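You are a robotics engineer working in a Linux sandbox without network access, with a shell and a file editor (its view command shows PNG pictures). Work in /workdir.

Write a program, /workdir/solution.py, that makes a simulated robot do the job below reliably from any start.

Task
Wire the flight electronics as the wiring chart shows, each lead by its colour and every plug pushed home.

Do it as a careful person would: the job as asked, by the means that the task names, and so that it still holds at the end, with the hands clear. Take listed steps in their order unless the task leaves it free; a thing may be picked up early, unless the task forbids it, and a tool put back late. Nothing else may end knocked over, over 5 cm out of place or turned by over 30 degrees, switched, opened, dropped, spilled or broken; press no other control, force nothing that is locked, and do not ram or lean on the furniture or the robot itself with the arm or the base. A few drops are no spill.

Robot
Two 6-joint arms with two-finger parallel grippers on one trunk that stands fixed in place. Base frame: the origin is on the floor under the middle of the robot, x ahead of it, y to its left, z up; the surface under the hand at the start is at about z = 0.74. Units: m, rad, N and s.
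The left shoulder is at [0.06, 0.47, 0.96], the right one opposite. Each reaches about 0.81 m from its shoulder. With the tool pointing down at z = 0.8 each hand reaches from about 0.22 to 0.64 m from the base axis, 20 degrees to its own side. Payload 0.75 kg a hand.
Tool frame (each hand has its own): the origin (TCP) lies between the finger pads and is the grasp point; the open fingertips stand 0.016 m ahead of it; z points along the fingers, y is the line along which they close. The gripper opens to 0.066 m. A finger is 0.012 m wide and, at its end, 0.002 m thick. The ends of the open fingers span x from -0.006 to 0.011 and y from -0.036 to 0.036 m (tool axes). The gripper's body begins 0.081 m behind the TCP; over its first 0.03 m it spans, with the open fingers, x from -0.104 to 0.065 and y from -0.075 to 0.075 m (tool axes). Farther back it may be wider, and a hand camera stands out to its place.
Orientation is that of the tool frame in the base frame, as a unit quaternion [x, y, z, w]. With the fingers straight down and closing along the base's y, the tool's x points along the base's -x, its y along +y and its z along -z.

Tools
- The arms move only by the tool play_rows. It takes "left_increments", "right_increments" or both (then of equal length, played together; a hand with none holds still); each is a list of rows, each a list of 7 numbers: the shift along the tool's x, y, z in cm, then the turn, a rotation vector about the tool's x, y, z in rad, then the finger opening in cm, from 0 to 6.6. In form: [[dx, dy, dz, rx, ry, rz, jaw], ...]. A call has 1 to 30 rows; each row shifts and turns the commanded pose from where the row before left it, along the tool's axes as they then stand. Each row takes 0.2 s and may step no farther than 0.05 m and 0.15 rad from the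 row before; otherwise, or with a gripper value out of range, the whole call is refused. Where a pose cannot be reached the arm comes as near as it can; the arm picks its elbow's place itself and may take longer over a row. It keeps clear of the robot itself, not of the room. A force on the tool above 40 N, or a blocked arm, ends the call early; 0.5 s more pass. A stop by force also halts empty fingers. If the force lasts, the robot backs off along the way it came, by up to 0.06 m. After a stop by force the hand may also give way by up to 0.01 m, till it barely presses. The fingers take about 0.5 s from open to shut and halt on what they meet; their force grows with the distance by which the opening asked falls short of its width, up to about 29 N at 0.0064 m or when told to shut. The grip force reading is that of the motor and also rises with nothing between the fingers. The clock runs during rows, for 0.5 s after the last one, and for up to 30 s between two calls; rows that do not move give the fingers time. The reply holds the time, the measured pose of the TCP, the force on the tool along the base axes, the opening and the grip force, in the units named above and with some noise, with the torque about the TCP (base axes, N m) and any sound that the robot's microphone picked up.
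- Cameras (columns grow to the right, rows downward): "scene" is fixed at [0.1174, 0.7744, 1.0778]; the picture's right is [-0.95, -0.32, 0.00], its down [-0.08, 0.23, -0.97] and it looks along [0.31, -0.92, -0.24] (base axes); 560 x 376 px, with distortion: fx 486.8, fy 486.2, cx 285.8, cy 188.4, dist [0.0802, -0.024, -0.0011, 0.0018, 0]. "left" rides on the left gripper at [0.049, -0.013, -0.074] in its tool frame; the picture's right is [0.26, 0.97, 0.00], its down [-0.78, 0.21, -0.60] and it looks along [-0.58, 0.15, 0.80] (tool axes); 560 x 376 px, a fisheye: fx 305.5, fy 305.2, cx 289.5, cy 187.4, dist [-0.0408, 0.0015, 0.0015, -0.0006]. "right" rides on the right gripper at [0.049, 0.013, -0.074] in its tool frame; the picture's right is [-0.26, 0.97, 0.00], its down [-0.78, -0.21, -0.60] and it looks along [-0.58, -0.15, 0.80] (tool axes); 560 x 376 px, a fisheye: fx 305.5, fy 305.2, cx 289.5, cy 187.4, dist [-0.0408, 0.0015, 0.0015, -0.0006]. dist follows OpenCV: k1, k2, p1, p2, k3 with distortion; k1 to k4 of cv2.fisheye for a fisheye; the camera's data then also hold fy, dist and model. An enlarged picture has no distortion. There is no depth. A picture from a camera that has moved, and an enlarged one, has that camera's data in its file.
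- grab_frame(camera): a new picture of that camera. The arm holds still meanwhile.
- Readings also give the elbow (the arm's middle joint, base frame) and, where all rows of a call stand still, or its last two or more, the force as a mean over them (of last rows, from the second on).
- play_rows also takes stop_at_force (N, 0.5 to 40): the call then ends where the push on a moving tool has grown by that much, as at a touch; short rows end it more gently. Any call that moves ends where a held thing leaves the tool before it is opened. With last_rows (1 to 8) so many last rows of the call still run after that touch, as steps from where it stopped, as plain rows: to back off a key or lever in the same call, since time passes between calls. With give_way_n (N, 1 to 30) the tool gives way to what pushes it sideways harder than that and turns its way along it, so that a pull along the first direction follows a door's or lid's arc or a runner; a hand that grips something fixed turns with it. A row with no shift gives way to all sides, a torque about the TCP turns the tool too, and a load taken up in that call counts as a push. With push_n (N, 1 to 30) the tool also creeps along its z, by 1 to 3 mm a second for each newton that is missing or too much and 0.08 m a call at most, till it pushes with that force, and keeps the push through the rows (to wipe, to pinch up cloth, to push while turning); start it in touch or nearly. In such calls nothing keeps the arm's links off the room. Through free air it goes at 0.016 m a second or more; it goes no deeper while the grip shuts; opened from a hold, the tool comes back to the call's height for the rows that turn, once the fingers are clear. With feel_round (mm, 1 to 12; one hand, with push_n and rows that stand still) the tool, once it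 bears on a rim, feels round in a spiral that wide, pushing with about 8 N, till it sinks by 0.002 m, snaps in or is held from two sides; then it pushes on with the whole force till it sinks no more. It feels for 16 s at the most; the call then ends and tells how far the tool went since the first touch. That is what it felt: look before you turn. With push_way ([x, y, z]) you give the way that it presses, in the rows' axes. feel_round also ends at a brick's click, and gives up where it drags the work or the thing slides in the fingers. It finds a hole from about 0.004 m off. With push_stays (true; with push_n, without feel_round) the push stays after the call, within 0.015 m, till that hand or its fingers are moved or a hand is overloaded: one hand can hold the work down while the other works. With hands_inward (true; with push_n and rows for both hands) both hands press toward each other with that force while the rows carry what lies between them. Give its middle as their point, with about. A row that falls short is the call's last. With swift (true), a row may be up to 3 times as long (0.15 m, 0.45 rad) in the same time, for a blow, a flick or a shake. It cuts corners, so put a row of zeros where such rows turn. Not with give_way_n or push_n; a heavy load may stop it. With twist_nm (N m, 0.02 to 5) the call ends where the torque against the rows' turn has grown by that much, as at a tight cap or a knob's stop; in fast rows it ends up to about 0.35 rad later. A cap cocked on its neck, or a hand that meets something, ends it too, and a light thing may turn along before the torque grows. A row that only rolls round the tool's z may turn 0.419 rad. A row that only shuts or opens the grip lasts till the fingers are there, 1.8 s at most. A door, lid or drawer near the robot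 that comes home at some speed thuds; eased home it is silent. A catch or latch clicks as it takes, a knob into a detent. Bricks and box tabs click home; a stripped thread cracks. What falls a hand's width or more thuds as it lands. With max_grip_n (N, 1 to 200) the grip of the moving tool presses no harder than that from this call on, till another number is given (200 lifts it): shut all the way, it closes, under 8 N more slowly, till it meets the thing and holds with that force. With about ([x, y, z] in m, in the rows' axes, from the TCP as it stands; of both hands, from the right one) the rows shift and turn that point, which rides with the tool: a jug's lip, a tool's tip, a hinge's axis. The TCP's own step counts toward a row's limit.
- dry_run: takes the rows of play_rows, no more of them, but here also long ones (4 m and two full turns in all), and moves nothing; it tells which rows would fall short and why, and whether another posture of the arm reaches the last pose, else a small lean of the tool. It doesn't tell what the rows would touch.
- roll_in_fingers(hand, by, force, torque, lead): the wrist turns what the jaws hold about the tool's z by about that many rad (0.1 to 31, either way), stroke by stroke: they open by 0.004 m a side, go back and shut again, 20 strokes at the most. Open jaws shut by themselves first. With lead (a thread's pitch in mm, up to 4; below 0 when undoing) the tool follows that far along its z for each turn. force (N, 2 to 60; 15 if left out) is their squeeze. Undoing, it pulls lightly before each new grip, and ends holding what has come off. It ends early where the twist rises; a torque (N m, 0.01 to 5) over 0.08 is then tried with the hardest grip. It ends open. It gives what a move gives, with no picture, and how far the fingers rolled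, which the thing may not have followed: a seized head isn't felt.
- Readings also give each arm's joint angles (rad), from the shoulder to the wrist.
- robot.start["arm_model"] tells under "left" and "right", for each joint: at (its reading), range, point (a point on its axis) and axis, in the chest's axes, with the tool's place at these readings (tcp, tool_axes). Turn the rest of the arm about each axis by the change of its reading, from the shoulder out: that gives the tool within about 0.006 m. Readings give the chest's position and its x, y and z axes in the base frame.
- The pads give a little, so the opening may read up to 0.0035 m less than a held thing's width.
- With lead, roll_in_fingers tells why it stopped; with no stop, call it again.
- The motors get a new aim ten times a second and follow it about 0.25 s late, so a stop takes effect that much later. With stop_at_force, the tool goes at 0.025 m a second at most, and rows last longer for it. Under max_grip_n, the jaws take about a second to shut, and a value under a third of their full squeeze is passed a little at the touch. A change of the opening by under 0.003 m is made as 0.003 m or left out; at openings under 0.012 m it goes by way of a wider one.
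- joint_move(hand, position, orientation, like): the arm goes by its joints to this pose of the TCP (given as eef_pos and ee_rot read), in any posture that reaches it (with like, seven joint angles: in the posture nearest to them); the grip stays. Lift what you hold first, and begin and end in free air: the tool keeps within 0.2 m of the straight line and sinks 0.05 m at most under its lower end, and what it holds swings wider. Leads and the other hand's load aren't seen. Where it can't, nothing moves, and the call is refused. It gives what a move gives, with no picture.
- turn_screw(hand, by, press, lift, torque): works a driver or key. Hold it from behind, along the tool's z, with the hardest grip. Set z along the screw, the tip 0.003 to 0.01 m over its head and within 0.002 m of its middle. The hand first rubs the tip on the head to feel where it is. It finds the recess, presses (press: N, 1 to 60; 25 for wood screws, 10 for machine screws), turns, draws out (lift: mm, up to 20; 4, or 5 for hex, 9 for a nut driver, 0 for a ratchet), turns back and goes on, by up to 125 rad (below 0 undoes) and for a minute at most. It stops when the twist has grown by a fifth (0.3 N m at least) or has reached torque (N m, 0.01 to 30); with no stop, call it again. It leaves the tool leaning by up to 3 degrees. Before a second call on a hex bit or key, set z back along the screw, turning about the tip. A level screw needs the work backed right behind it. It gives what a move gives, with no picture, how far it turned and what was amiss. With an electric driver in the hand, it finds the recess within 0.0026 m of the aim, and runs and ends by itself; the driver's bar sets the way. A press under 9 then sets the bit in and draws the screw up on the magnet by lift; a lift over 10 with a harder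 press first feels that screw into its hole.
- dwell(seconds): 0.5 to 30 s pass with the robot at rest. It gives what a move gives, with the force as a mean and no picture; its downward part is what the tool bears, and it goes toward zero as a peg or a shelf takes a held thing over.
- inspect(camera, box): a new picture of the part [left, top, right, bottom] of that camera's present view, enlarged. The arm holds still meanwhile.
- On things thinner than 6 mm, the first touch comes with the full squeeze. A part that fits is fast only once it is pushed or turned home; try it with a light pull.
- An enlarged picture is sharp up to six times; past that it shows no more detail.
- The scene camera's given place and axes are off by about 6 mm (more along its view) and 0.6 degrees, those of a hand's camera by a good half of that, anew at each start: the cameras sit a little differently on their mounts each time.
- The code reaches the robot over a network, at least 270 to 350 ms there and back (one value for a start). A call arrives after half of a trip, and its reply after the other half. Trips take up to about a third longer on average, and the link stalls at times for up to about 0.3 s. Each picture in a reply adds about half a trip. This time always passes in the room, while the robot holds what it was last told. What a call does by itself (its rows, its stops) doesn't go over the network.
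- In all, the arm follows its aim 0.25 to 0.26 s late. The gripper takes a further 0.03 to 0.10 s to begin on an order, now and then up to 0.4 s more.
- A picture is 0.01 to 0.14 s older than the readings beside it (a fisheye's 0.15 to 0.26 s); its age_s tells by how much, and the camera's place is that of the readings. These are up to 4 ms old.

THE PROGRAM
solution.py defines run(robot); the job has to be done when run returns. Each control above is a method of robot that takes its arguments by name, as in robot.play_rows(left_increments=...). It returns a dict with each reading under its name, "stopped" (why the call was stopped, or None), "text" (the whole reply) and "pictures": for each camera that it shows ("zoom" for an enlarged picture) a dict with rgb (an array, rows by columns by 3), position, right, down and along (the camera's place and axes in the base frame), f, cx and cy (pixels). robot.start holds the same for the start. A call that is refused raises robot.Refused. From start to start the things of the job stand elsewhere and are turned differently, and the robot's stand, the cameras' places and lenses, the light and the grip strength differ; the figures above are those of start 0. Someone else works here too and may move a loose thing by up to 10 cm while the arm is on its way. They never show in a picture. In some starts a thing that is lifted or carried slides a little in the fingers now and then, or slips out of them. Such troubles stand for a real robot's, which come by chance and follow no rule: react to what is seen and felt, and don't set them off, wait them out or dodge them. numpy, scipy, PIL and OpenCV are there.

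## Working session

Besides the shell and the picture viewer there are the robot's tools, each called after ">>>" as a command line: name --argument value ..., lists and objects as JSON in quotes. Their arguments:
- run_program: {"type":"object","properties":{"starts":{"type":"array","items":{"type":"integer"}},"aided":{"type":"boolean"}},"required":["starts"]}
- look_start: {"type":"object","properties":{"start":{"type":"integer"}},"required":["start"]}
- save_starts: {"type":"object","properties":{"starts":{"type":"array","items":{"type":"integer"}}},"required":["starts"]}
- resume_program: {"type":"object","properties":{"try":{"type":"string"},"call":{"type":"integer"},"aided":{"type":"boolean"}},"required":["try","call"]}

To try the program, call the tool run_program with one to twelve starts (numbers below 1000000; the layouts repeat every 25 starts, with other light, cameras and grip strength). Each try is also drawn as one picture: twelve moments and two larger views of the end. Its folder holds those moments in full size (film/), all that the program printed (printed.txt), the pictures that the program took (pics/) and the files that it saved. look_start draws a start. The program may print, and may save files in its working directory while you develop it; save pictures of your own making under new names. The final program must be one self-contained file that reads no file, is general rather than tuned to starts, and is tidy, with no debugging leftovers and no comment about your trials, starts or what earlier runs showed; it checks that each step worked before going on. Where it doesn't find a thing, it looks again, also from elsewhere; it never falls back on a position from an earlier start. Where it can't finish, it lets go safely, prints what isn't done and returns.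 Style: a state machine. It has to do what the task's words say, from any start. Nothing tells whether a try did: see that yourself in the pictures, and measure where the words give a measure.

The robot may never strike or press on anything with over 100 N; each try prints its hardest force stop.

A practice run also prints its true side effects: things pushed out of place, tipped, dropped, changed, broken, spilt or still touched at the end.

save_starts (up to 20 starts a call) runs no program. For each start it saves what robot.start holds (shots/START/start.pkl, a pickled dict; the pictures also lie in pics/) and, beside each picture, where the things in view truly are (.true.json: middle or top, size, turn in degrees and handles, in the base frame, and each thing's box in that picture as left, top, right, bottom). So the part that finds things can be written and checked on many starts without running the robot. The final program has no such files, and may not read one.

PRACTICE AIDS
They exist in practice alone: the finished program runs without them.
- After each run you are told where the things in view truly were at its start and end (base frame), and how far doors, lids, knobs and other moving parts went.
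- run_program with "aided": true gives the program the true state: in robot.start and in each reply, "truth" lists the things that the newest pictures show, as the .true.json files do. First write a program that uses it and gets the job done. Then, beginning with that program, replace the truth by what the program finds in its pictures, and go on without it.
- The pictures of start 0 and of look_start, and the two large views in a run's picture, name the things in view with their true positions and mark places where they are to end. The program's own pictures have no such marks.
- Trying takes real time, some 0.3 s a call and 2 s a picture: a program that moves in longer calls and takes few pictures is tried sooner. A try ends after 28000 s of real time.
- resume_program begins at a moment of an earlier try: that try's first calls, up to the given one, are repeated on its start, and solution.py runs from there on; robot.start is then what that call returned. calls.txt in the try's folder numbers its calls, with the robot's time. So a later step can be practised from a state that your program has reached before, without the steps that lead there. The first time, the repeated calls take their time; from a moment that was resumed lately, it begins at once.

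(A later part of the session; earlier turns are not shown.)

View /workdir/tmp/a.png

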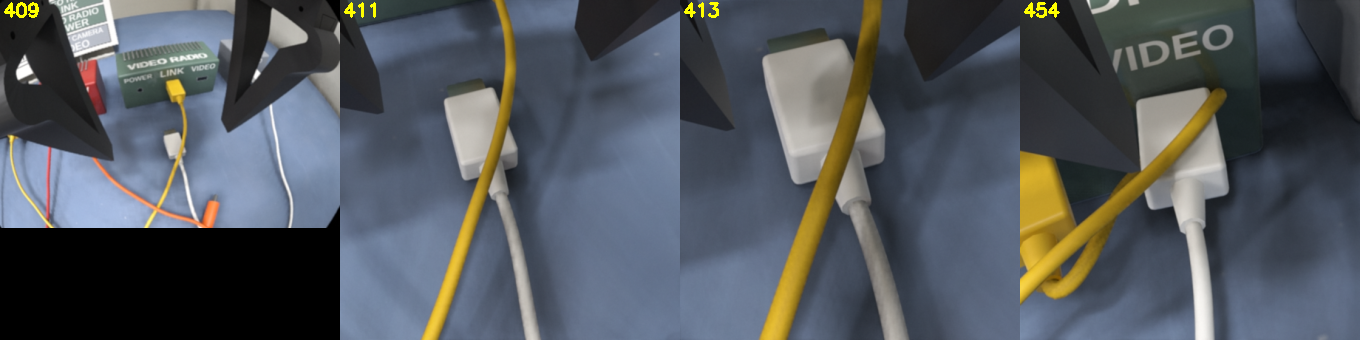

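```bash
cd /workdir && wc -l src/*.py && cat build.sh
```

```text
   172 src/a_geom.py
    67 src/b_words.py
   194 src/c_bench.py
   261 src/d_plug.py
   128 src/e_arm.py
   168 src/f_hand.py
   181 src/g_plan.py
   193 src/h_order.py
   653 src/j_job.py
  2017 total
#!/bin/bash
# build.sh -> lib.py + solution.py with dev wrapper;  build.sh final -> clean solution.py
cd /workdir
cat src/a_*.py src/[c-y]_*.py > tmp/body.py
cat src/[a-y]_*.py > lib.py; echo -e "\ndef note(*a): pass" >> lib.py
if [ "$1" == final ]; then cat src/[a-y]_*.py | grep -v '^ *note(' > solution.py
else cat src/[a-y]_*.py dev.py > solution.py; fi
python3 -m py_compile solution.py && rm -rf __pycache__
```

```bash
cd /workdir && cat src/j_job.py
```

```text
# ---------------------------------------------------------------------------------------------
# The job: a state machine. Each state is a method that returns the next one.
# ---------------------------------------------------------------------------------------------

SURVEY = (("right", -0.2), ("right", -0.42), ("left", 0.0), ("left", 0.2))
PARKING = {"left": (0.34, 0.3, 0.93), "right": (0.34, -0.44, 0.93)}
SEARCH_GRID = [np.array([x, y, 0]) for x in (-0.07, -0.2) for y in np.arange(-0.5, 0.34, 0.09)]
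LOOKING_OFFSET = np.array([-0.035, 0, 0.05])  # of the tool from its hold on a plug that is in
HOME_GAP = 1.0 * MM     # a plug that seems to stand out farther than this is pushed again
LATCHED_GAP = 2.2 * MM  # one that stands out less than this is past its socket's catch
MAT_TOUCH = 8.5         # N of upward force that tell that the fingers have come down on something
POKES_PER_GRASP = 4
MOST_MISHAPS = 20


def search_bench(picture):
    """The best fix of a picture over all the places where the row of units may stand."""
    doubt = spread([0.03, 0.03, 0.006], 3 * DEG)
    return max((locate(picture, inverse(pose([x, y, 0.737])) @ picture.read, doubt, 0.035)
                for x in np.arange(0.47, 0.63, 0.03) for y in np.arange(-0.12, 0.1, 0.035)),
               key=lambda fix: fix.support * fix.is_sound)


def bench_from(sightings):
    """The bench's pose in the base frame, from pairs of a camera's read pose and its fix."""
    def residuals(bench):
        return np.concatenate([step_between(read, bench @ camera) / np.repeat([0.005, 2.5 * DEG], 3)
                               for read, camera in sightings])

    guess = pose(np.mean([read[:3, 3] - camera[:3, 3] for read, camera in sightings], axis=0))
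    return fit_pose(residuals, guess, guess, spread(0.1, [0.001, 0.001, 0.2]), 4.0)[0]


def plug_in_socket(picture, shape, port):
    """The pose of such a plug in this port, or None if the picture shows none."""
    fits = [fit_plug(picture, shape, picture.camera, shifted(at_socket(port), -out * EX),
                     spread([2 * MM, 0.5 * MM, 0.5 * MM + out / 8], 1.5 * DEG + 5 * out), 2 * MM)
            for out in (0, 0.004, 0.008)]
    plug, match = max(fits, key=lambda found: found[1])
    note("gap", port.name, np.array([-1000 * plug[0, 3], 10 * match]), step_between(at_socket(port), plug))
    return plug if match > 0.4 else None


class Job:
    def __init__(self, robot):
        self.robot = robot
        self.hands = {side: Hand(robot, side) for side in ("right", "left")}
        self.hand = self.hands["left"]
        self.leads = [Lead(colour) for colour in WIRING]
        self.lead_at = {port: lead for lead in self.leads for port in lead.ports}
        self.leeway = {}         # by port, how far out its plug may seem and still count as home
        self.proud = {}          # ports whose plug is in but not home, with its pose
        self.unchecked = set()   # ports to look at before going on
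        self.searched = []       # where the mat was looked at since a plug was last moved
        self.is_reviewed = self.is_lost = False
        self.mishaps = 0
        # The step in hand: a plug, the port it is for, and the spot where it is to lie if it does not go in now.
        self.lead = self.number = self.plug = self.port = self.later = self.spot = None
        self.view = self.lie = self.rooms = self.grasp = self.held = self.centred = None
        self.pokes = self.replans = 0

    def run(self):
        state = self.survey
        while state is not None:
            note("STATE", state.__name__)
            try:
                state = state()
            except (Halted, self.robot.Refused, np.linalg.LinAlgError, cv2.error, ValueError):
                note("MISHAP", traceback.format_exc()[-300:].replace("\n", " / "))
                self.mishaps += 1
                state = self.recover if self.mishaps < MOST_MISHAPS and self.hand.bench is not None else self.finish

    # ----- helpers

    def filled_ports(self):
        return [port for lead in self.leads for port in lead.filled]

    def use(self, hand):
        """Makes this hand the working one and gets the other out of its way."""
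        for other in self.hands.values():
            if other is not hand and not other.is_parked:
                self.park(other)
        self.hand = hand

    def park(self, hand):
        hand.go(shifted(hand.tool, max(0.0, 0.86 - hand.tool[2, 3]) * EZ),
                pose(PARKING[hand.side], tool_axes(0, 5 * DEG)), stride=0.04)
        hand.is_parked = True

    def travel(self, *places):
        """Takes the empty hand through these places, over everything that lies on the way there."""
        here = self.hand.place()
        ends = [shifted(end, max(0.0, TRAVEL_HEIGHT - end[2, 3]) * EZ) for end in (here, places[0])]
        is_near = np.linalg.norm((here - places[0])[:2, 3]) < 0.03
        self.hand.move(*([] if is_near else ends), *places, stride=0.035)

    def look_at_mat(self, point):
        """Looks down at a point of the mat and records the plugs in sight. Returns whether a hand got there."""
        self.searched.append(point)
        point = np.clip(point, [-0.27, MAT_ENDS[0] + 0.115, 0], [-0.03, MAT_ENDS[1], 0.005])
        aim = point if self.port is None else (2 * point + self.port.place) / 3
        for hand in sorted(self.hands.values(), key=lambda hand: abs(apply(hand.bench, aim)[1] - hand.pivots[0, 1])
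                           - 0.1 * (hand is self.hand)):
            place = viewing_place(hand, point, self.filled_ports())
            if place is not None:
                self.use(hand)
                hand.jaw = OPEN
                self.travel(place)
                self.view = hand.photograph()
                hand.orient(self.view)
                self.record_plugs(self.view)
                return True
        return False

    def record_plugs(self, picture):
        for port in self.filled_ports():
            hide_plug(picture, SHAPES[port.kind], inverse(picture.camera) @ at_socket(port), 0.002)
        for lead in self.leads:
            lead.record(picture)
        note("lying", {lead.colour: [(*np.round(1000 * middle_of(plug)[:2]).astype(int).tolist(), round(heading(plug[:3, 0]) / DEG)) for plug in lead.loose] for lead in self.leads if lead.loose})

    def examine(self, port):
        """Looks from just above whether the plug of this port is in, and whether it is home."""
        hand, lead = self.hand, self.lead_at[port]
        picture = hand.photograph(apply(inverse(hand.place()), port.place + [[0, 0, 0.03], [-0.055, 0, -0.005]]))
        fingers = picture.hidden
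        hide_plug(picture, lead.shape, inverse(hand.camera()) @ at_socket(port), 0)
        hand.orient(picture)
        picture.hidden = fingers
        plug = plug_in_socket(picture, lead.shape, port)
        self.unchecked.discard(port)
        self.proud.pop(port, None)
        lead.filled = [other for other in lead.filled if other is not port] + [port] * (plug is not None)
        del lead.loose[2 - len(lead.filled):]
        leeway = self.leeway.pop(port, HOME_GAP)
        if plug is None:
            self.unchecked.add(port)
            lead.last_place = middle_of(at_socket(port))
        elif -plug[0, 3] > leeway:
            self.proud[port] = plug
        else:
            self.leeway[port] = np.clip(HOME_GAP - plug[0, 3], HOME_GAP, leeway)

    def grasp_in_socket(self, port, plug):
        others = [other for other in self.filled_ports() if other is not port]
        return choose_grasp(self.hands.values(), SHAPES[port.kind], plug, [at_socket(port)], ALL_CLEAR,
                            PLUGGING_PITCHES, others, is_on_mat=False)

    def grasp_to_plug_in(self, plug, rooms):
        return choose_grasp(self.hands.values(), self.lead.shape, plug, way_in(self.port), rooms,
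                            PLUGGING_PITCHES, self.filled_ports())

    def spots(self, picture, toll):
        """Yields a few good spots for the plug from which it can go to its port."""
        now = {lead: lead.stages()[0] for lead in self.leads}
        shoulder = min((apply(inverse(hand.bench), hand.pivots[0]) for hand in self.hands.values()),
                       key=lambda place: abs(place[1] - self.port.place[1]))
        tried = []
        for cost, spot in free_spots(picture, self.lead, self.number, self.port, shoulder, now, self.later or now, toll):
            if len(tried) < 16 and all(distance(spot, other) > 0.025 for other in tried):
                tried.append(spot)
                if self.grasp_to_plug_in(spot, ALL_CLEAR) is not None:
                    note("spot", spot[:2, 3] * 1000, "%.2f" % cost)
                    yield spot

    def way_to_lay(self):
        """A grasp and a better spot for the plug, or None. From under a cord it must not drag that cord along."""
        plug, lie, makeshift = self.plug, self.lie, None
        for spot in self.spots(self.view, 1.5 if self.grasp is None else 6):
            if np.abs(step_between(plug, spot) / [0.012, 0.012, 1, 1, 1, 0.25]).max() < 1:
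                if self.later or self.grasp is not None:
                    break
                continue
            free = {station: room for station, room in self.rooms.items()
                    if not is_covered(lie, self.rooms) or is_way_free(self.view, lie, plug, spot, station)}
            for rooms in [free] + [self.rooms] * (makeshift is None):
                grasp = choose_grasp(self.hands.values(), lie, plug, [lifted(spot), spot], rooms,
                                     MOVING_PITCHES, self.filled_ports())
                if grasp is not None and rooms is free and (grasp.spare > LEAST_SPARE or len(free) == len(self.rooms)):
                    return grasp, spot
            makeshift = makeshift or grasp and (grasp, spot)
        return makeshift

    def way_to_tip(self):
        """A grasp on the boot of a plug that lies on its edge, and the pose from which it will fall flat.

        The cord's twist may undo that, so it is tried to either side in turn, and then after laying the plug elsewhere.
        """
        rooms = {BOOT_STATION: self.rooms[BOOT_STATION]}
        for back in (0, 0.03, 0.06, 0.1) if self.lead.tippings % 3 < 2 else ():
            first, last = (-1) ** self.lead.tippings * TIPPING_ROLLS
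            place = apply(self.plug, -back * EX)
            spot = pose([*place[:2], self.plug[2, 3]], turn(heading(self.plug[:3, 0]) * EZ) @ turn((last - first) * EX))
            grasp = choose_grasp(self.hands.values(), self.lie, self.plug, [spot], rooms, MOVING_PITCHES,
                                 self.filled_ports(), first)
            if grasp is not None:
                return grasp, spot
        return None, None

    def tip(self):
        """The held plug's tip from the middle of the socket's mouth: (depth, left, up) and its turn."""
        return step_between(pose(self.port.place), self.hand.place() @ self.held @ pose(self.lead.shape.nose * EX))

    def holding(self, plug):
        """The tool's place at which the held plug has this pose."""
        return plug @ inverse(self.held)

    def holds_plug(self):
        """Whether the fingers are shut on the plug alone. To be laid aside, it may be held less neatly."""
        if self.hand.jaw > 0:
            return False
        excess = self.hand.width + PAD_GIVE - self.grasp.width
        return abs(excess) < 1.1 * MM if self.spot is None else self.hand.width > MM and abs(excess) < 6 * MM

    def sight(self, is_first=False):
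        """Measures the held plug and the socket in one picture. Returns whether each was found."""
        hand, shape = self.hand, self.lead.shape
        label = apply(inverse(hand.place()), self.port.place + [0, 0, 0.026])
        picture = hand.photograph([label, apply(self.held, np.array([shape.back, 0, -0.003]))])
        pad = apply(self.held, -self.grasp.station * EX)

        def fit(pivot, slide, slack, reach):
            guess = pose(pad + slide * EZ, turn(pivot * EY)) @ pose(-pad) @ self.held
            doubt = slack ** 2 * spread([2.5 * MM, 0.7 * MM, 2.5 * MM], [1.5 * DEG, 6 * DEG, 1.5 * DEG])
            return fit_plug(picture, shape, hand.true_mount, guess, doubt, reach, 1)

        held, match = fit(0, 0, 1, 3 * MM) if is_first else fit(0, 0, 0.25, 0.9 * MM)
        if match < 0.68:
            guesses = itertools.product(np.array([0, -12, 12, -25, 25]) * DEG, np.array([0, -4, 4]) * MM)
            best = max((fit(pivot, slide, 1, 2.5 * MM) for pivot, slide in guesses), key=lambda found: found[1])
            if best[1] > match + 0.05:
                held, match = best
        if match > 0.5:
            self.held = held
        hide_plug(picture, shape, inverse(hand.true_mount) @ self.held, 0.8 * MM)
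        fix = hand.orient(picture)
        note("held", self.held, "%.2f" % match, "tip", self.tip())
        return match > 0.5, fix.is_sound

    def press(self, force):
        """Pushes the held plug straight ahead from where it has got to.

        The plug can swivel between the pads, so the arm has to be steered to keep them at the socket's height.
        """
        hand = self.hand
        tool, aim = self.centred
        ahead = hand.bench[:3, 0] @ (hand.tool - tool)[:3, 3]
        rise = apply(hand.place() @ self.held, -self.grasp.station * EX)[2] - SOCKET_HEIGHT
        rise = np.clip(rise, -2 * MM, 2 * MM) * (force > 5)
        self.centred[1] = aim = shifted(aim, -0.25 * rise * EZ)
        hand.press(shifted(aim, ahead * hand.bench[:3, 0] - 2.2 * rise * EZ), force, self.held[:3, 3])
        note("push", force, self.tip(), hand.force, "rise %.1f" % (1000 * rise))

    def heard(self, *sounds):
        """Whether one of these sounds came since this was last asked."""
        is_heard = any(sound in sounds for hand in self.hands.values() for sound in hand.sounds)
        for hand in self.hands.values():
            hand.sounds = [sound for sound in hand.sounds if sound not in sounds]
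        return is_heard

    # ----- states that look and decide

    def survey(self):
        """Finds the row of units by its labels, how far each hand's readings are off, and the plugs."""
        shots, self.is_lost = [], False
        for back, pitch in ((0.0, 5 * DEG), (0.05, 15 * DEG)):
            for side, y in SURVEY:
                hand = self.hands[side]
                hand.jaw, hand.is_parked = OPEN, False
                hand.go(pose([0.345 - back, y, 0.92], tool_axes(0, pitch)), stride=0.04)
                wide = hand.photograph()
                hand.calibrate(wide)
                close = hand.photograph([[-0.012, -0.038, 0.016], [-0.012, 0.038, 0.016], [-0.07, 0, 0.016]])
                shots.append((hand, wide, close, search_bench(close)))
                note("survey", side, "%.2f %.2f" % (shots[-1][3].support, shots[-1][3].quality), hand.true_mount)
            good = [(hand, close, fix) for hand, _, close, fix in shots if fix.is_sound and fix.support > 1.6]
            if len({hand for hand, _, _ in good}) == 2:
< truncated lines 278-359 >
...     lead.tries, lead.shifts = lead.tries + 1, lead.shifts + bool(self.later)
        lead.last_place, self.replans = middle_of(plug), 0
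        is_seen = self.look_at_mat(middle_of(plug))
        self.number = number = lead.nearest(plug)
        if number is None:
            return self.choose
        match = 0
        if is_seen:
            fingers = self.view.hidden
            hide_other_leads(self.view, lead.colour, 2)
            doubt = spread([4 * MM, 4 * MM, MM], [DEG, DEG, 8 * DEG]) + np.diag(np.diag(self.hand.doubt))
            plug, match, self.lie = fit_either_way(self.view, lead.shape, lead.loose[number], doubt, 4 * MM)
            self.view.hidden = fingers
            self.rooms = free_room(self.view, self.lie, plug)
        note("found", plug, "edge" * bool(is_seen and self.lie.is_on_edge), "%.2f" % match)
        if match < 0.35:
            del lead.loose[number]
            return self.choose
        lead.loose[number] = pose([*plug[:2, 3], lead.shape.height / 2], turn(heading(plug[:3, 0]) * EZ))
        self.plug = plug
        return self.plan

    def plan(self):
        """Chooses a grasp that serves for plugging in, or else one for laying the plug better."""
        self.plug = pose([*self.plug[:2, 3], self.lie.height / 2], squared(self.plug)[:3, :3])
        self.grasp = self.spot = None
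        note("rooms", np.ravel(list(self.rooms.values())) * 1000)
        if self.lie.is_on_edge:
            self.grasp, self.spot = self.way_to_tip()
        elif not self.later:
            self.grasp = self.grasp_to_plug_in(self.plug, {at: self.rooms[at] for at in PLUGGING_STATIONS})
        if self.grasp is None or self.grasp.spare < LEAST_SPARE and self.lead.shifts < 2 * SHIFTS_PER_LEAD:
            self.grasp, self.spot = self.way_to_lay() or (self.grasp, self.spot)
        if self.grasp is None:
            return self.choose
        note("grasp", self.grasp.hand.side, "pitch %d station %d opening %.1f aside %.1f spare %.1f" % (round(self.grasp.pitch / DEG), round(self.grasp.station / MM), self.grasp.opening / MM, self.grasp.aside / MM, self.grasp.spare / MM), "relay" if self.spot is not None else "", "roll %d" % round(self.grasp.roll / DEG), "covered" * is_covered(self.lie, self.rooms))
        return self.hover

    # ----- states that take a plug and move it

    def picture_of_plug(self, margin):
        corners = [[x, y, 0] for x in (margin, self.lead.shape.back - margin) for y in (-margin, margin)]
        picture = self.hand.photograph(apply(inverse(self.hand.place()) @ self.plug, np.array(corners)))
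        picture.camera = self.hand.camera()
        return picture

    def hover(self):
        """Looks at the plug from high above its grasp, since the arm's readings err anew in each posture."""
        grasp, hand = self.grasp, self.grasp.hand
        self.use(hand)
        hand.jaw = 0.05
        self.travel(*(raised(grasp.place(self.plug), height) for height in (0.075, 0.055)))
        picture = self.picture_of_plug(0.028)
        hand.orient(picture)
        yaws = heading(self.plug[:3, 0]) + np.arange(-15, 16, 5) * DEG
        found = spot_plugs(picture, self.lie, middle_of(self.plug), 0.022, yaws, 0.3)
        fingers = picture.hidden
        hide_other_leads(picture, self.lead.colour, 3)
        doubt = spread([4 * MM, 4 * MM, 4 * MM], [2 * DEG, 2 * DEG, 6 * DEG])
        fits = [fit_either_way(picture, self.lie, plug, doubt, 3.5 * MM) for _, plug in found]
        plug, match, lie = max(fits, key=lambda fit: fit[1] - 10 * distance(fit[0], self.plug), default=(None, 0, None))
        note("hover", plug, "edge" * bool(lie and lie.is_on_edge), "%.2f" % match)
        if match < 0.45:
            return self.choose
        picture.hidden = fingers
        rooms = free_room(picture, lie, plug)
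        self.plug, self.lie, self.replans = plug, lie, self.replans + 1
        if lie is grasp.shape:
            rooms = {station: np.minimum(room, self.rooms[station]) for station, room in rooms.items()}
        self.rooms = rooms
        note("rooms", np.ravel(list(self.rooms.values())) * 1000)
        self.grasp = Grasp(hand, lie, grasp.pitch, grasp.roll, grasp.station, rooms[grasp.station])
        is_worse = self.grasp.spare < min(LEAST_SPARE, grasp.spare - 2 * MM)
        return self.plan if (is_worse or lie is not grasp.shape) and self.replans < 4 else self.take

    def retake(self):
        """Chooses a grasp on a plug that stands in its socket but is not home."""
        self.port = next(port for port in self.proud if self.lead_at[port].tries < TRIES_PER_LEAD)
        self.lead, self.plug, self.is_reviewed = self.lead_at[self.port], self.proud[self.port], False
        self.lead.tries += 1
        self.grasp = self.grasp_in_socket(self.port, self.plug)
        note("=====", self.lead.colour, self.port.name, "(retake)")
        if self.grasp is None:
            return self.choose
        self.use(self.grasp.hand)
        return self.take

    def take(self):
        """Looks once more from close above the plug, goes down and shuts the fingers on it."""
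        grasp, hand, colour = self.grasp, self.hand, self.lead.colour
        is_in = self.port in self.proud
        hand.jaw = grasp.opening
        for _ in range(3):
            self.travel(*(raised(grasp.place(self.plug), height) for height in (0.04, 0.03, 0.022)))
            if is_in:
                self.examine(self.port)
                plug, is_sure = self.proud.get(self.port), True
            else:
                picture = self.picture_of_plug(0.012)
                hide_other_leads(picture, colour, 4)
                plug, match = fit_lying(picture, grasp.shape, self.plug, spread(2.5 * MM, 2.5 * DEG), 3 * MM)
                note("close", plug, "%.2f" % match)
                plug, is_sure = plug if match > 0.45 else None, abs(plug[2, 3] - self.plug[2, 3]) < 3.5 * MM
            if plug is None:
                return self.rise
            self.plug = plug
            miss = step_between(raised(grasp.place(plug), 0.022), hand.place())
            if is_sure and np.linalg.norm(miss[:2]) < 0.007 and abs(miss[5]) < 4 * DEG:
                break
        place = grasp.place(self.plug)
        above = raised(place, 0.014)
        hand.shift(((above - hand.place())[:3, 3], 2), ((place - above)[:3, 3], 3))
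        miss = step_between(place, hand.place())
        note("descended", miss)
        if miss[2] > 1.3 * MM and hand.force[2] < MAT_TOUCH:
            hand.shift((-miss[:3], 1))
        if hand.force[2] > MAT_TOUCH:
            hand.relax()
            if step_between(place, hand.place())[2] > 5 * MM:
                return self.rise
        hand.grip(0.0)
        self.searched = []
        miss = step_between(place, hand.place())
        note("gripped", miss, "width %.1f" % (1000 * hand.width))
        if not self.holds_plug():
            return self.let_go
        self.held = shifted(grasp.held(self.plug), -(place[:3, :3].T @ miss[:3]) * [1, 0, 1])
        self.plug = hand.place() @ self.held
        return self.lean if is_in else self.carry if self.spot is None else self.lay

    def lay(self):
        """Lays the held plug at its spot. One that is tipped over or may be under a cord is kept low on the way."""
        lead, spot = self.lead, shifted(self.spot, (self.plug[2, 3] - self.lie.height / 2 + MM) * EZ)
        is_low = self.grasp.roll or self.grasp.spare < 0 or is_covered(self.lie, self.rooms)
        height = (0.012 if is_low else CARRY_HEIGHT - self.spot[2, 3]) * EZ
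        way = [shifted(self.plug, 0.008 * EZ), shifted(self.plug, height), shifted(spot, height),
               shifted(spot, 0.008 * EZ), spot]
        lead.shifts, lead.tippings = lead.shifts + (not self.later), lead.tippings + self.lie.is_on_edge
        self.hand.move(*map(self.holding, way), stride=0.015)
        lead.loose[self.number], lead.last_place = squared(self.spot), middle_of(self.spot)
        return self.let_go

    def carry(self):
        """Brings the plug before its socket and measures how it lies in the fingers."""
        way = [shifted(self.plug, 0.012 * EZ), lifted(self.plug)] + way_in(self.port)[:2]
        self.hand.move(*map(self.holding, way), stride=0.018)
        note("carried", "width %.1f" % (1000 * self.hand.width))
        if not self.holds_plug():
            return self.let_go
        self.pokes = 0
        return self.align if self.sight(is_first=True)[0] else self.put_back

    def put_back(self):
        """Draws the held plug away from the units and lays it on the mat, to be taken anew."""
        lead, here = self.lead, self.hand.place() @ self.held
        back = shifted(here, min(0.0, -0.04 - here[0, 3]) * EX)
        lead.loose[self.number] = pose([-0.1, here[1, 3], lead.shape.height / 2])
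        self.spot = next(self.spots(None, 3), lead.loose[self.number])
        spot = shifted(self.spot, 0.003 * EZ)
        way = [back, pose([*back[:2, 3], CARRY_HEIGHT], back[:3, :3]), lifted(spot), shifted(spot, 0.01 * EZ), spot]
        self.hand.move(*map(self.holding, way), stride=0.015)
        lead.loose[self.number], lead.last_place = self.spot, middle_of(self.spot)
        return self.let_go

    def let_go(self):
        """Opens the fingers a little."""
        self.held = None
        self.hand.grip(max(self.hand.width + 0.008, self.grasp.opening))
        return self.rise

    def rise(self):
        """Draws the empty hand back along its fingers, clear of the leads."""
        place = self.hand.place()
        if place[2, 3] < 0.07:
            self.hand.move(raised(place, 0.07 - place[2, 3]), stride=0.015)
        return self.choose

    def recover(self):
        """After a move that ended early: sets down what is still held, and looks anew."""
        if self.hand.jaw > 0:
            return self.rise
        if self.port in self.proud or self.held is not None and self.spot is None and self.tip()[0] > 2 * MM:
            return self.release
        if self.held is not None and self.holds_plug() and self.spot is None:
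            return self.put_back
        self.lead.last_place = self.hand.place()[:3, 3]
        return self.let_go

    # ----- states that plug in

    def align(self):
        """Comes straight at the socket from behind and stops a little short, in line with it."""
        hand = self.hand
        for _ in range(3):
            way = [self.holding(at_socket(self.port, depth)) for depth in (-0.028, -0.013, -0.011, None)]
            if hand.ease(way) < -0.3 or strikes(shifted(way[-1], -0.008 * EX), hand.width, []):
                return self.put_back
            hand.move(*way[:-1], stride=0.007)
            if not self.holds_plug():
                return self.recover
            is_plug_seen, is_socket_seen = self.sight()
            tip, is_seen = self.tip(), is_plug_seen and is_socket_seen
            is_square = np.linalg.norm(tip[3 + self.lead.shape.is_round:]) < 2.5 * DEG
            if is_seen and is_square and np.linalg.norm(tip[1:3]) < 3 * MM:
                return self.probe
        self.is_lost = not is_socket_seen
        return self.probe if is_seen else self.put_back

    def probe(self):
        """Sets the tip on the socket's lead-in and looks whether a light push has centred it there."""
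        hand, tip = self.hand, self.tip()
        hand.shift((np.r_[-tip[0] - 0.004, -tip[1:3]], 3))
        tip = self.tip()
        note("near", tip)
        self.centred = [shifted(frame, -hand.bench[:3, 1:3] @ tip[1:3]) for frame in (hand.tool, hand.aim)]
        hand.shift((np.r_[0.001, -0.7 * tip[1:3]], 1), ((-0.0007 - tip[0]) * EX, 5))
        note("poke", self.tip(), hand.force)
        self.pokes += 1
        self.heard("snap", "click")
        self.press(5)
        if not self.holds_plug():
            return self.recover
        self.sight()
        tip = self.tip()
        return self.push if tip[0] > -1.5 * MM and abs(tip[1]) < 1.4 * MM and abs(tip[2]) < 1.2 * MM else self.withdraw

    def withdraw(self):
        """Takes the push off a plug that has not gone in."""
        self.hand.relax()
        note("missed")
        return self.align if self.pokes < POKES_PER_GRASP else self.put_back

    def lean(self):
        """Takes up the joints' play against a plug that was taken anew in its socket."""
        hand = self.hand
        self.heard("snap", "click")
        self.sight(is_first=True)
        here, aim = hand.tool, hand.aim
        hand.follow([shifted(here, 0.0012 * hand.bench[:3, 0])])
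        self.centred = [shifted(here, 0.0012 * hand.bench[:3, 0]), hand.aim]
        note("leant", self.tip(), (hand.aim - aim)[:3, 3] * 1000)
        return self.push

    def push(self):
        """Pushes harder step by step till the plug snaps home, or till the arm or the grip can give no more."""
        hand, is_retaken = self.hand, self.port in self.proud
        is_latched = is_retaken and -self.proud[self.port][0, 3] < LATCHED_GAP
        is_firm = apply(inverse(self.held), FINGERTIP)[2] < 0
        note("firm", "%.1f" % (-1000 * apply(inverse(self.held), FINGERTIP)[2]))
        try:
            for force in range(7, 16 if is_latched or not is_firm else 32 if is_retaken else 28, 2):
                if "snap" in hand.sounds or "click" in hand.sounds or np.linalg.norm(hand.force) > 36.5:
                    break
                if force > 17 and self.tip()[0] < 2.3 * MM and not is_retaken:
                    return self.withdraw
                self.press(force)
        except Halted:
            pass
        hand.relax()
        has_snapped = self.heard("snap", "click")
        if is_retaken and (has_snapped or is_latched):
            self.leeway[self.port] = LATCHED_GAP
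        return self.release if has_snapped or is_retaken or self.tip()[0] > 2.3 * MM else self.withdraw

    def release(self):
        """Lets go of a plug that is in, rises, and looks whether it is home."""
        hand, lead = self.hand, self.lead
        if self.port not in self.proud:
            del lead.loose[self.number]
        self.held = None
        self.unchecked.add(self.port)
        hand.grip(lead.shape.width + 0.011)
        place = hand.place()
        hand.move(raised(place, 0.03), shifted(place, LOOKING_OFFSET), stride=0.015)
        hand.grip(0.045)
        self.examine(self.port)
        return self.choose

    def finish(self):
        """Takes both hands clear and tells what is not done."""
        for hand in self.hands.values():
            try:
                if hand.jaw == 0:
                    hand.grip(hand.width + 0.01)
                self.park(hand)
            except (Halted, self.robot.Refused):
                print(f"The {hand.side} hand could not be parked.")
        for port, lead in self.lead_at.items():
            if port not in lead.filled or port in self.proud:
                print(f"Not done: the {lead.colour} lead is not home in {port.name}.")
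        return None


def run(robot):
    Job(robot).run()
```

```bash
cd /workdir && sed -n 275,362p src/j_job.py
```

```text
                note("survey", side, "%.2f %.2f" % (shots[-1][3].support, shots[-1][3].quality), hand.true_mount)
            good = [(hand, close, fix) for hand, _, close, fix in shots if fix.is_sound and fix.support > 1.6]
            if len({hand for hand, _, _ in good}) == 2:
                break
        if not good:
            print("The row of units was not found.")
            return self.finish
        bench = bench_from([(close.read, fix.camera) for _, close, fix in good])
        note("bench", bench)
        tools = {hand: hand.tool for hand in self.hands.values()}
        for hand in tools:
            hand.bench, hand.fixes = bench, 0
        for hand, close, fix in sorted(good, key=lambda shot: shot[2].support):
            hand.tool = close.read @ inverse(hand.mount)
            hand.adopt(fix)
        for hand, wide, close, _ in shots:
            hand.tool = close.read @ inverse(hand.mount)
            hand.orient(close)
            wide.camera, hand.tool = close.camera, tools[hand]
            self.record_plugs(wide)
        return self.choose

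    def choose(self):
        """Decides what to do next."""
        self.port = self.later = self.spot = None
        if self.is_lost:
            self.park(self.hand)
            return self.survey
        if self.heard("pop"):
            self.unchecked.update(self.filled_ports())
        if self.unchecked:
            return self.review
        if any(self.lead_at[port].tries < TRIES_PER_LEAD for port in self.proud):
            return self.retake
        if any(lead.has_lost_plug() for lead in self.leads):
            return self.search
        order = best_order(self.leads, self.hand.place()[:3, 3])
        note("order", " ".join("%s%d>%d:%.1f" % (lead.colour[0], k, lead.ports.index(port), crowding_at(at, lead, k, [lead.loose[k]])[0]) for lead, k, port, at in order))
        if order:
            aside = plug_in_the_way(order)
            self.lead, self.number, self.port, stages = aside or order[0]
            self.later, self.is_reviewed = stages if aside else None, False
            note("=====", self.lead.colour, self.port.name, "(aside)" * bool(aside))
            return self.find
        if self.is_reviewed:
            return self.finish
        self.is_reviewed = True
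        self.unchecked.update(PORTS.values())
        return self.review

    def review(self):
        """Goes to the nearest socket that wants checking and examines it."""
        port = min(self.unchecked, key=lambda port: abs(port.place[1] - self.hand.place()[1, 3]))
        self.unchecked.discard(port)
        grasp = self.grasp_in_socket(port, at_socket(port))
        if grasp is not None:
            self.use(grasp.hand)
            self.hand.jaw = 0.045
            place = shifted(grasp.place(at_socket(port)), LOOKING_OFFSET)
            for nearer in (0, 0.015):
                self.travel(shifted(place, -nearer * EZ))
                self.examine(port)
                if port in self.filled_ports() and port not in self.proud:
                    break
        self.unchecked.discard(port)
        return self.choose

    def search(self):
        """Looks for a plug that is not accounted for, first round where it was last seen."""
        lead = next(lead for lead in self.leads if lead.has_lost_plug())
        offset = 0.045 * (lead.tries // 4 % 2) * EY
        points = [point for point in [lead.last_place * [1, 1, 0]] + [point + offset for point in SEARCH_GRID]
                  if all(np.linalg.norm(point - other) > 0.04 for other in self.searched)]
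        if points:
            self.look_at_mat(min(points, key=lambda point: np.linalg.norm(point - lead.last_place)))
        else:
            lead.tries, self.searched = lead.tries + 4, []
            self.unchecked.update(lead.ports)
        return self.choose

    def find(self):
        """Looks at the chosen plug from above."""
        lead = self.lead
        plug = lead.loose[self.number]
        lead.tries, lead.shifts = lead.tries + 1, lead.shifts + bool(self.later)
        lead.last_place, self.replans = middle_of(plug), 0
        is_seen = self.look_at_mat(middle_of(plug))
        self.number = number = lead.nearest(plug)
```

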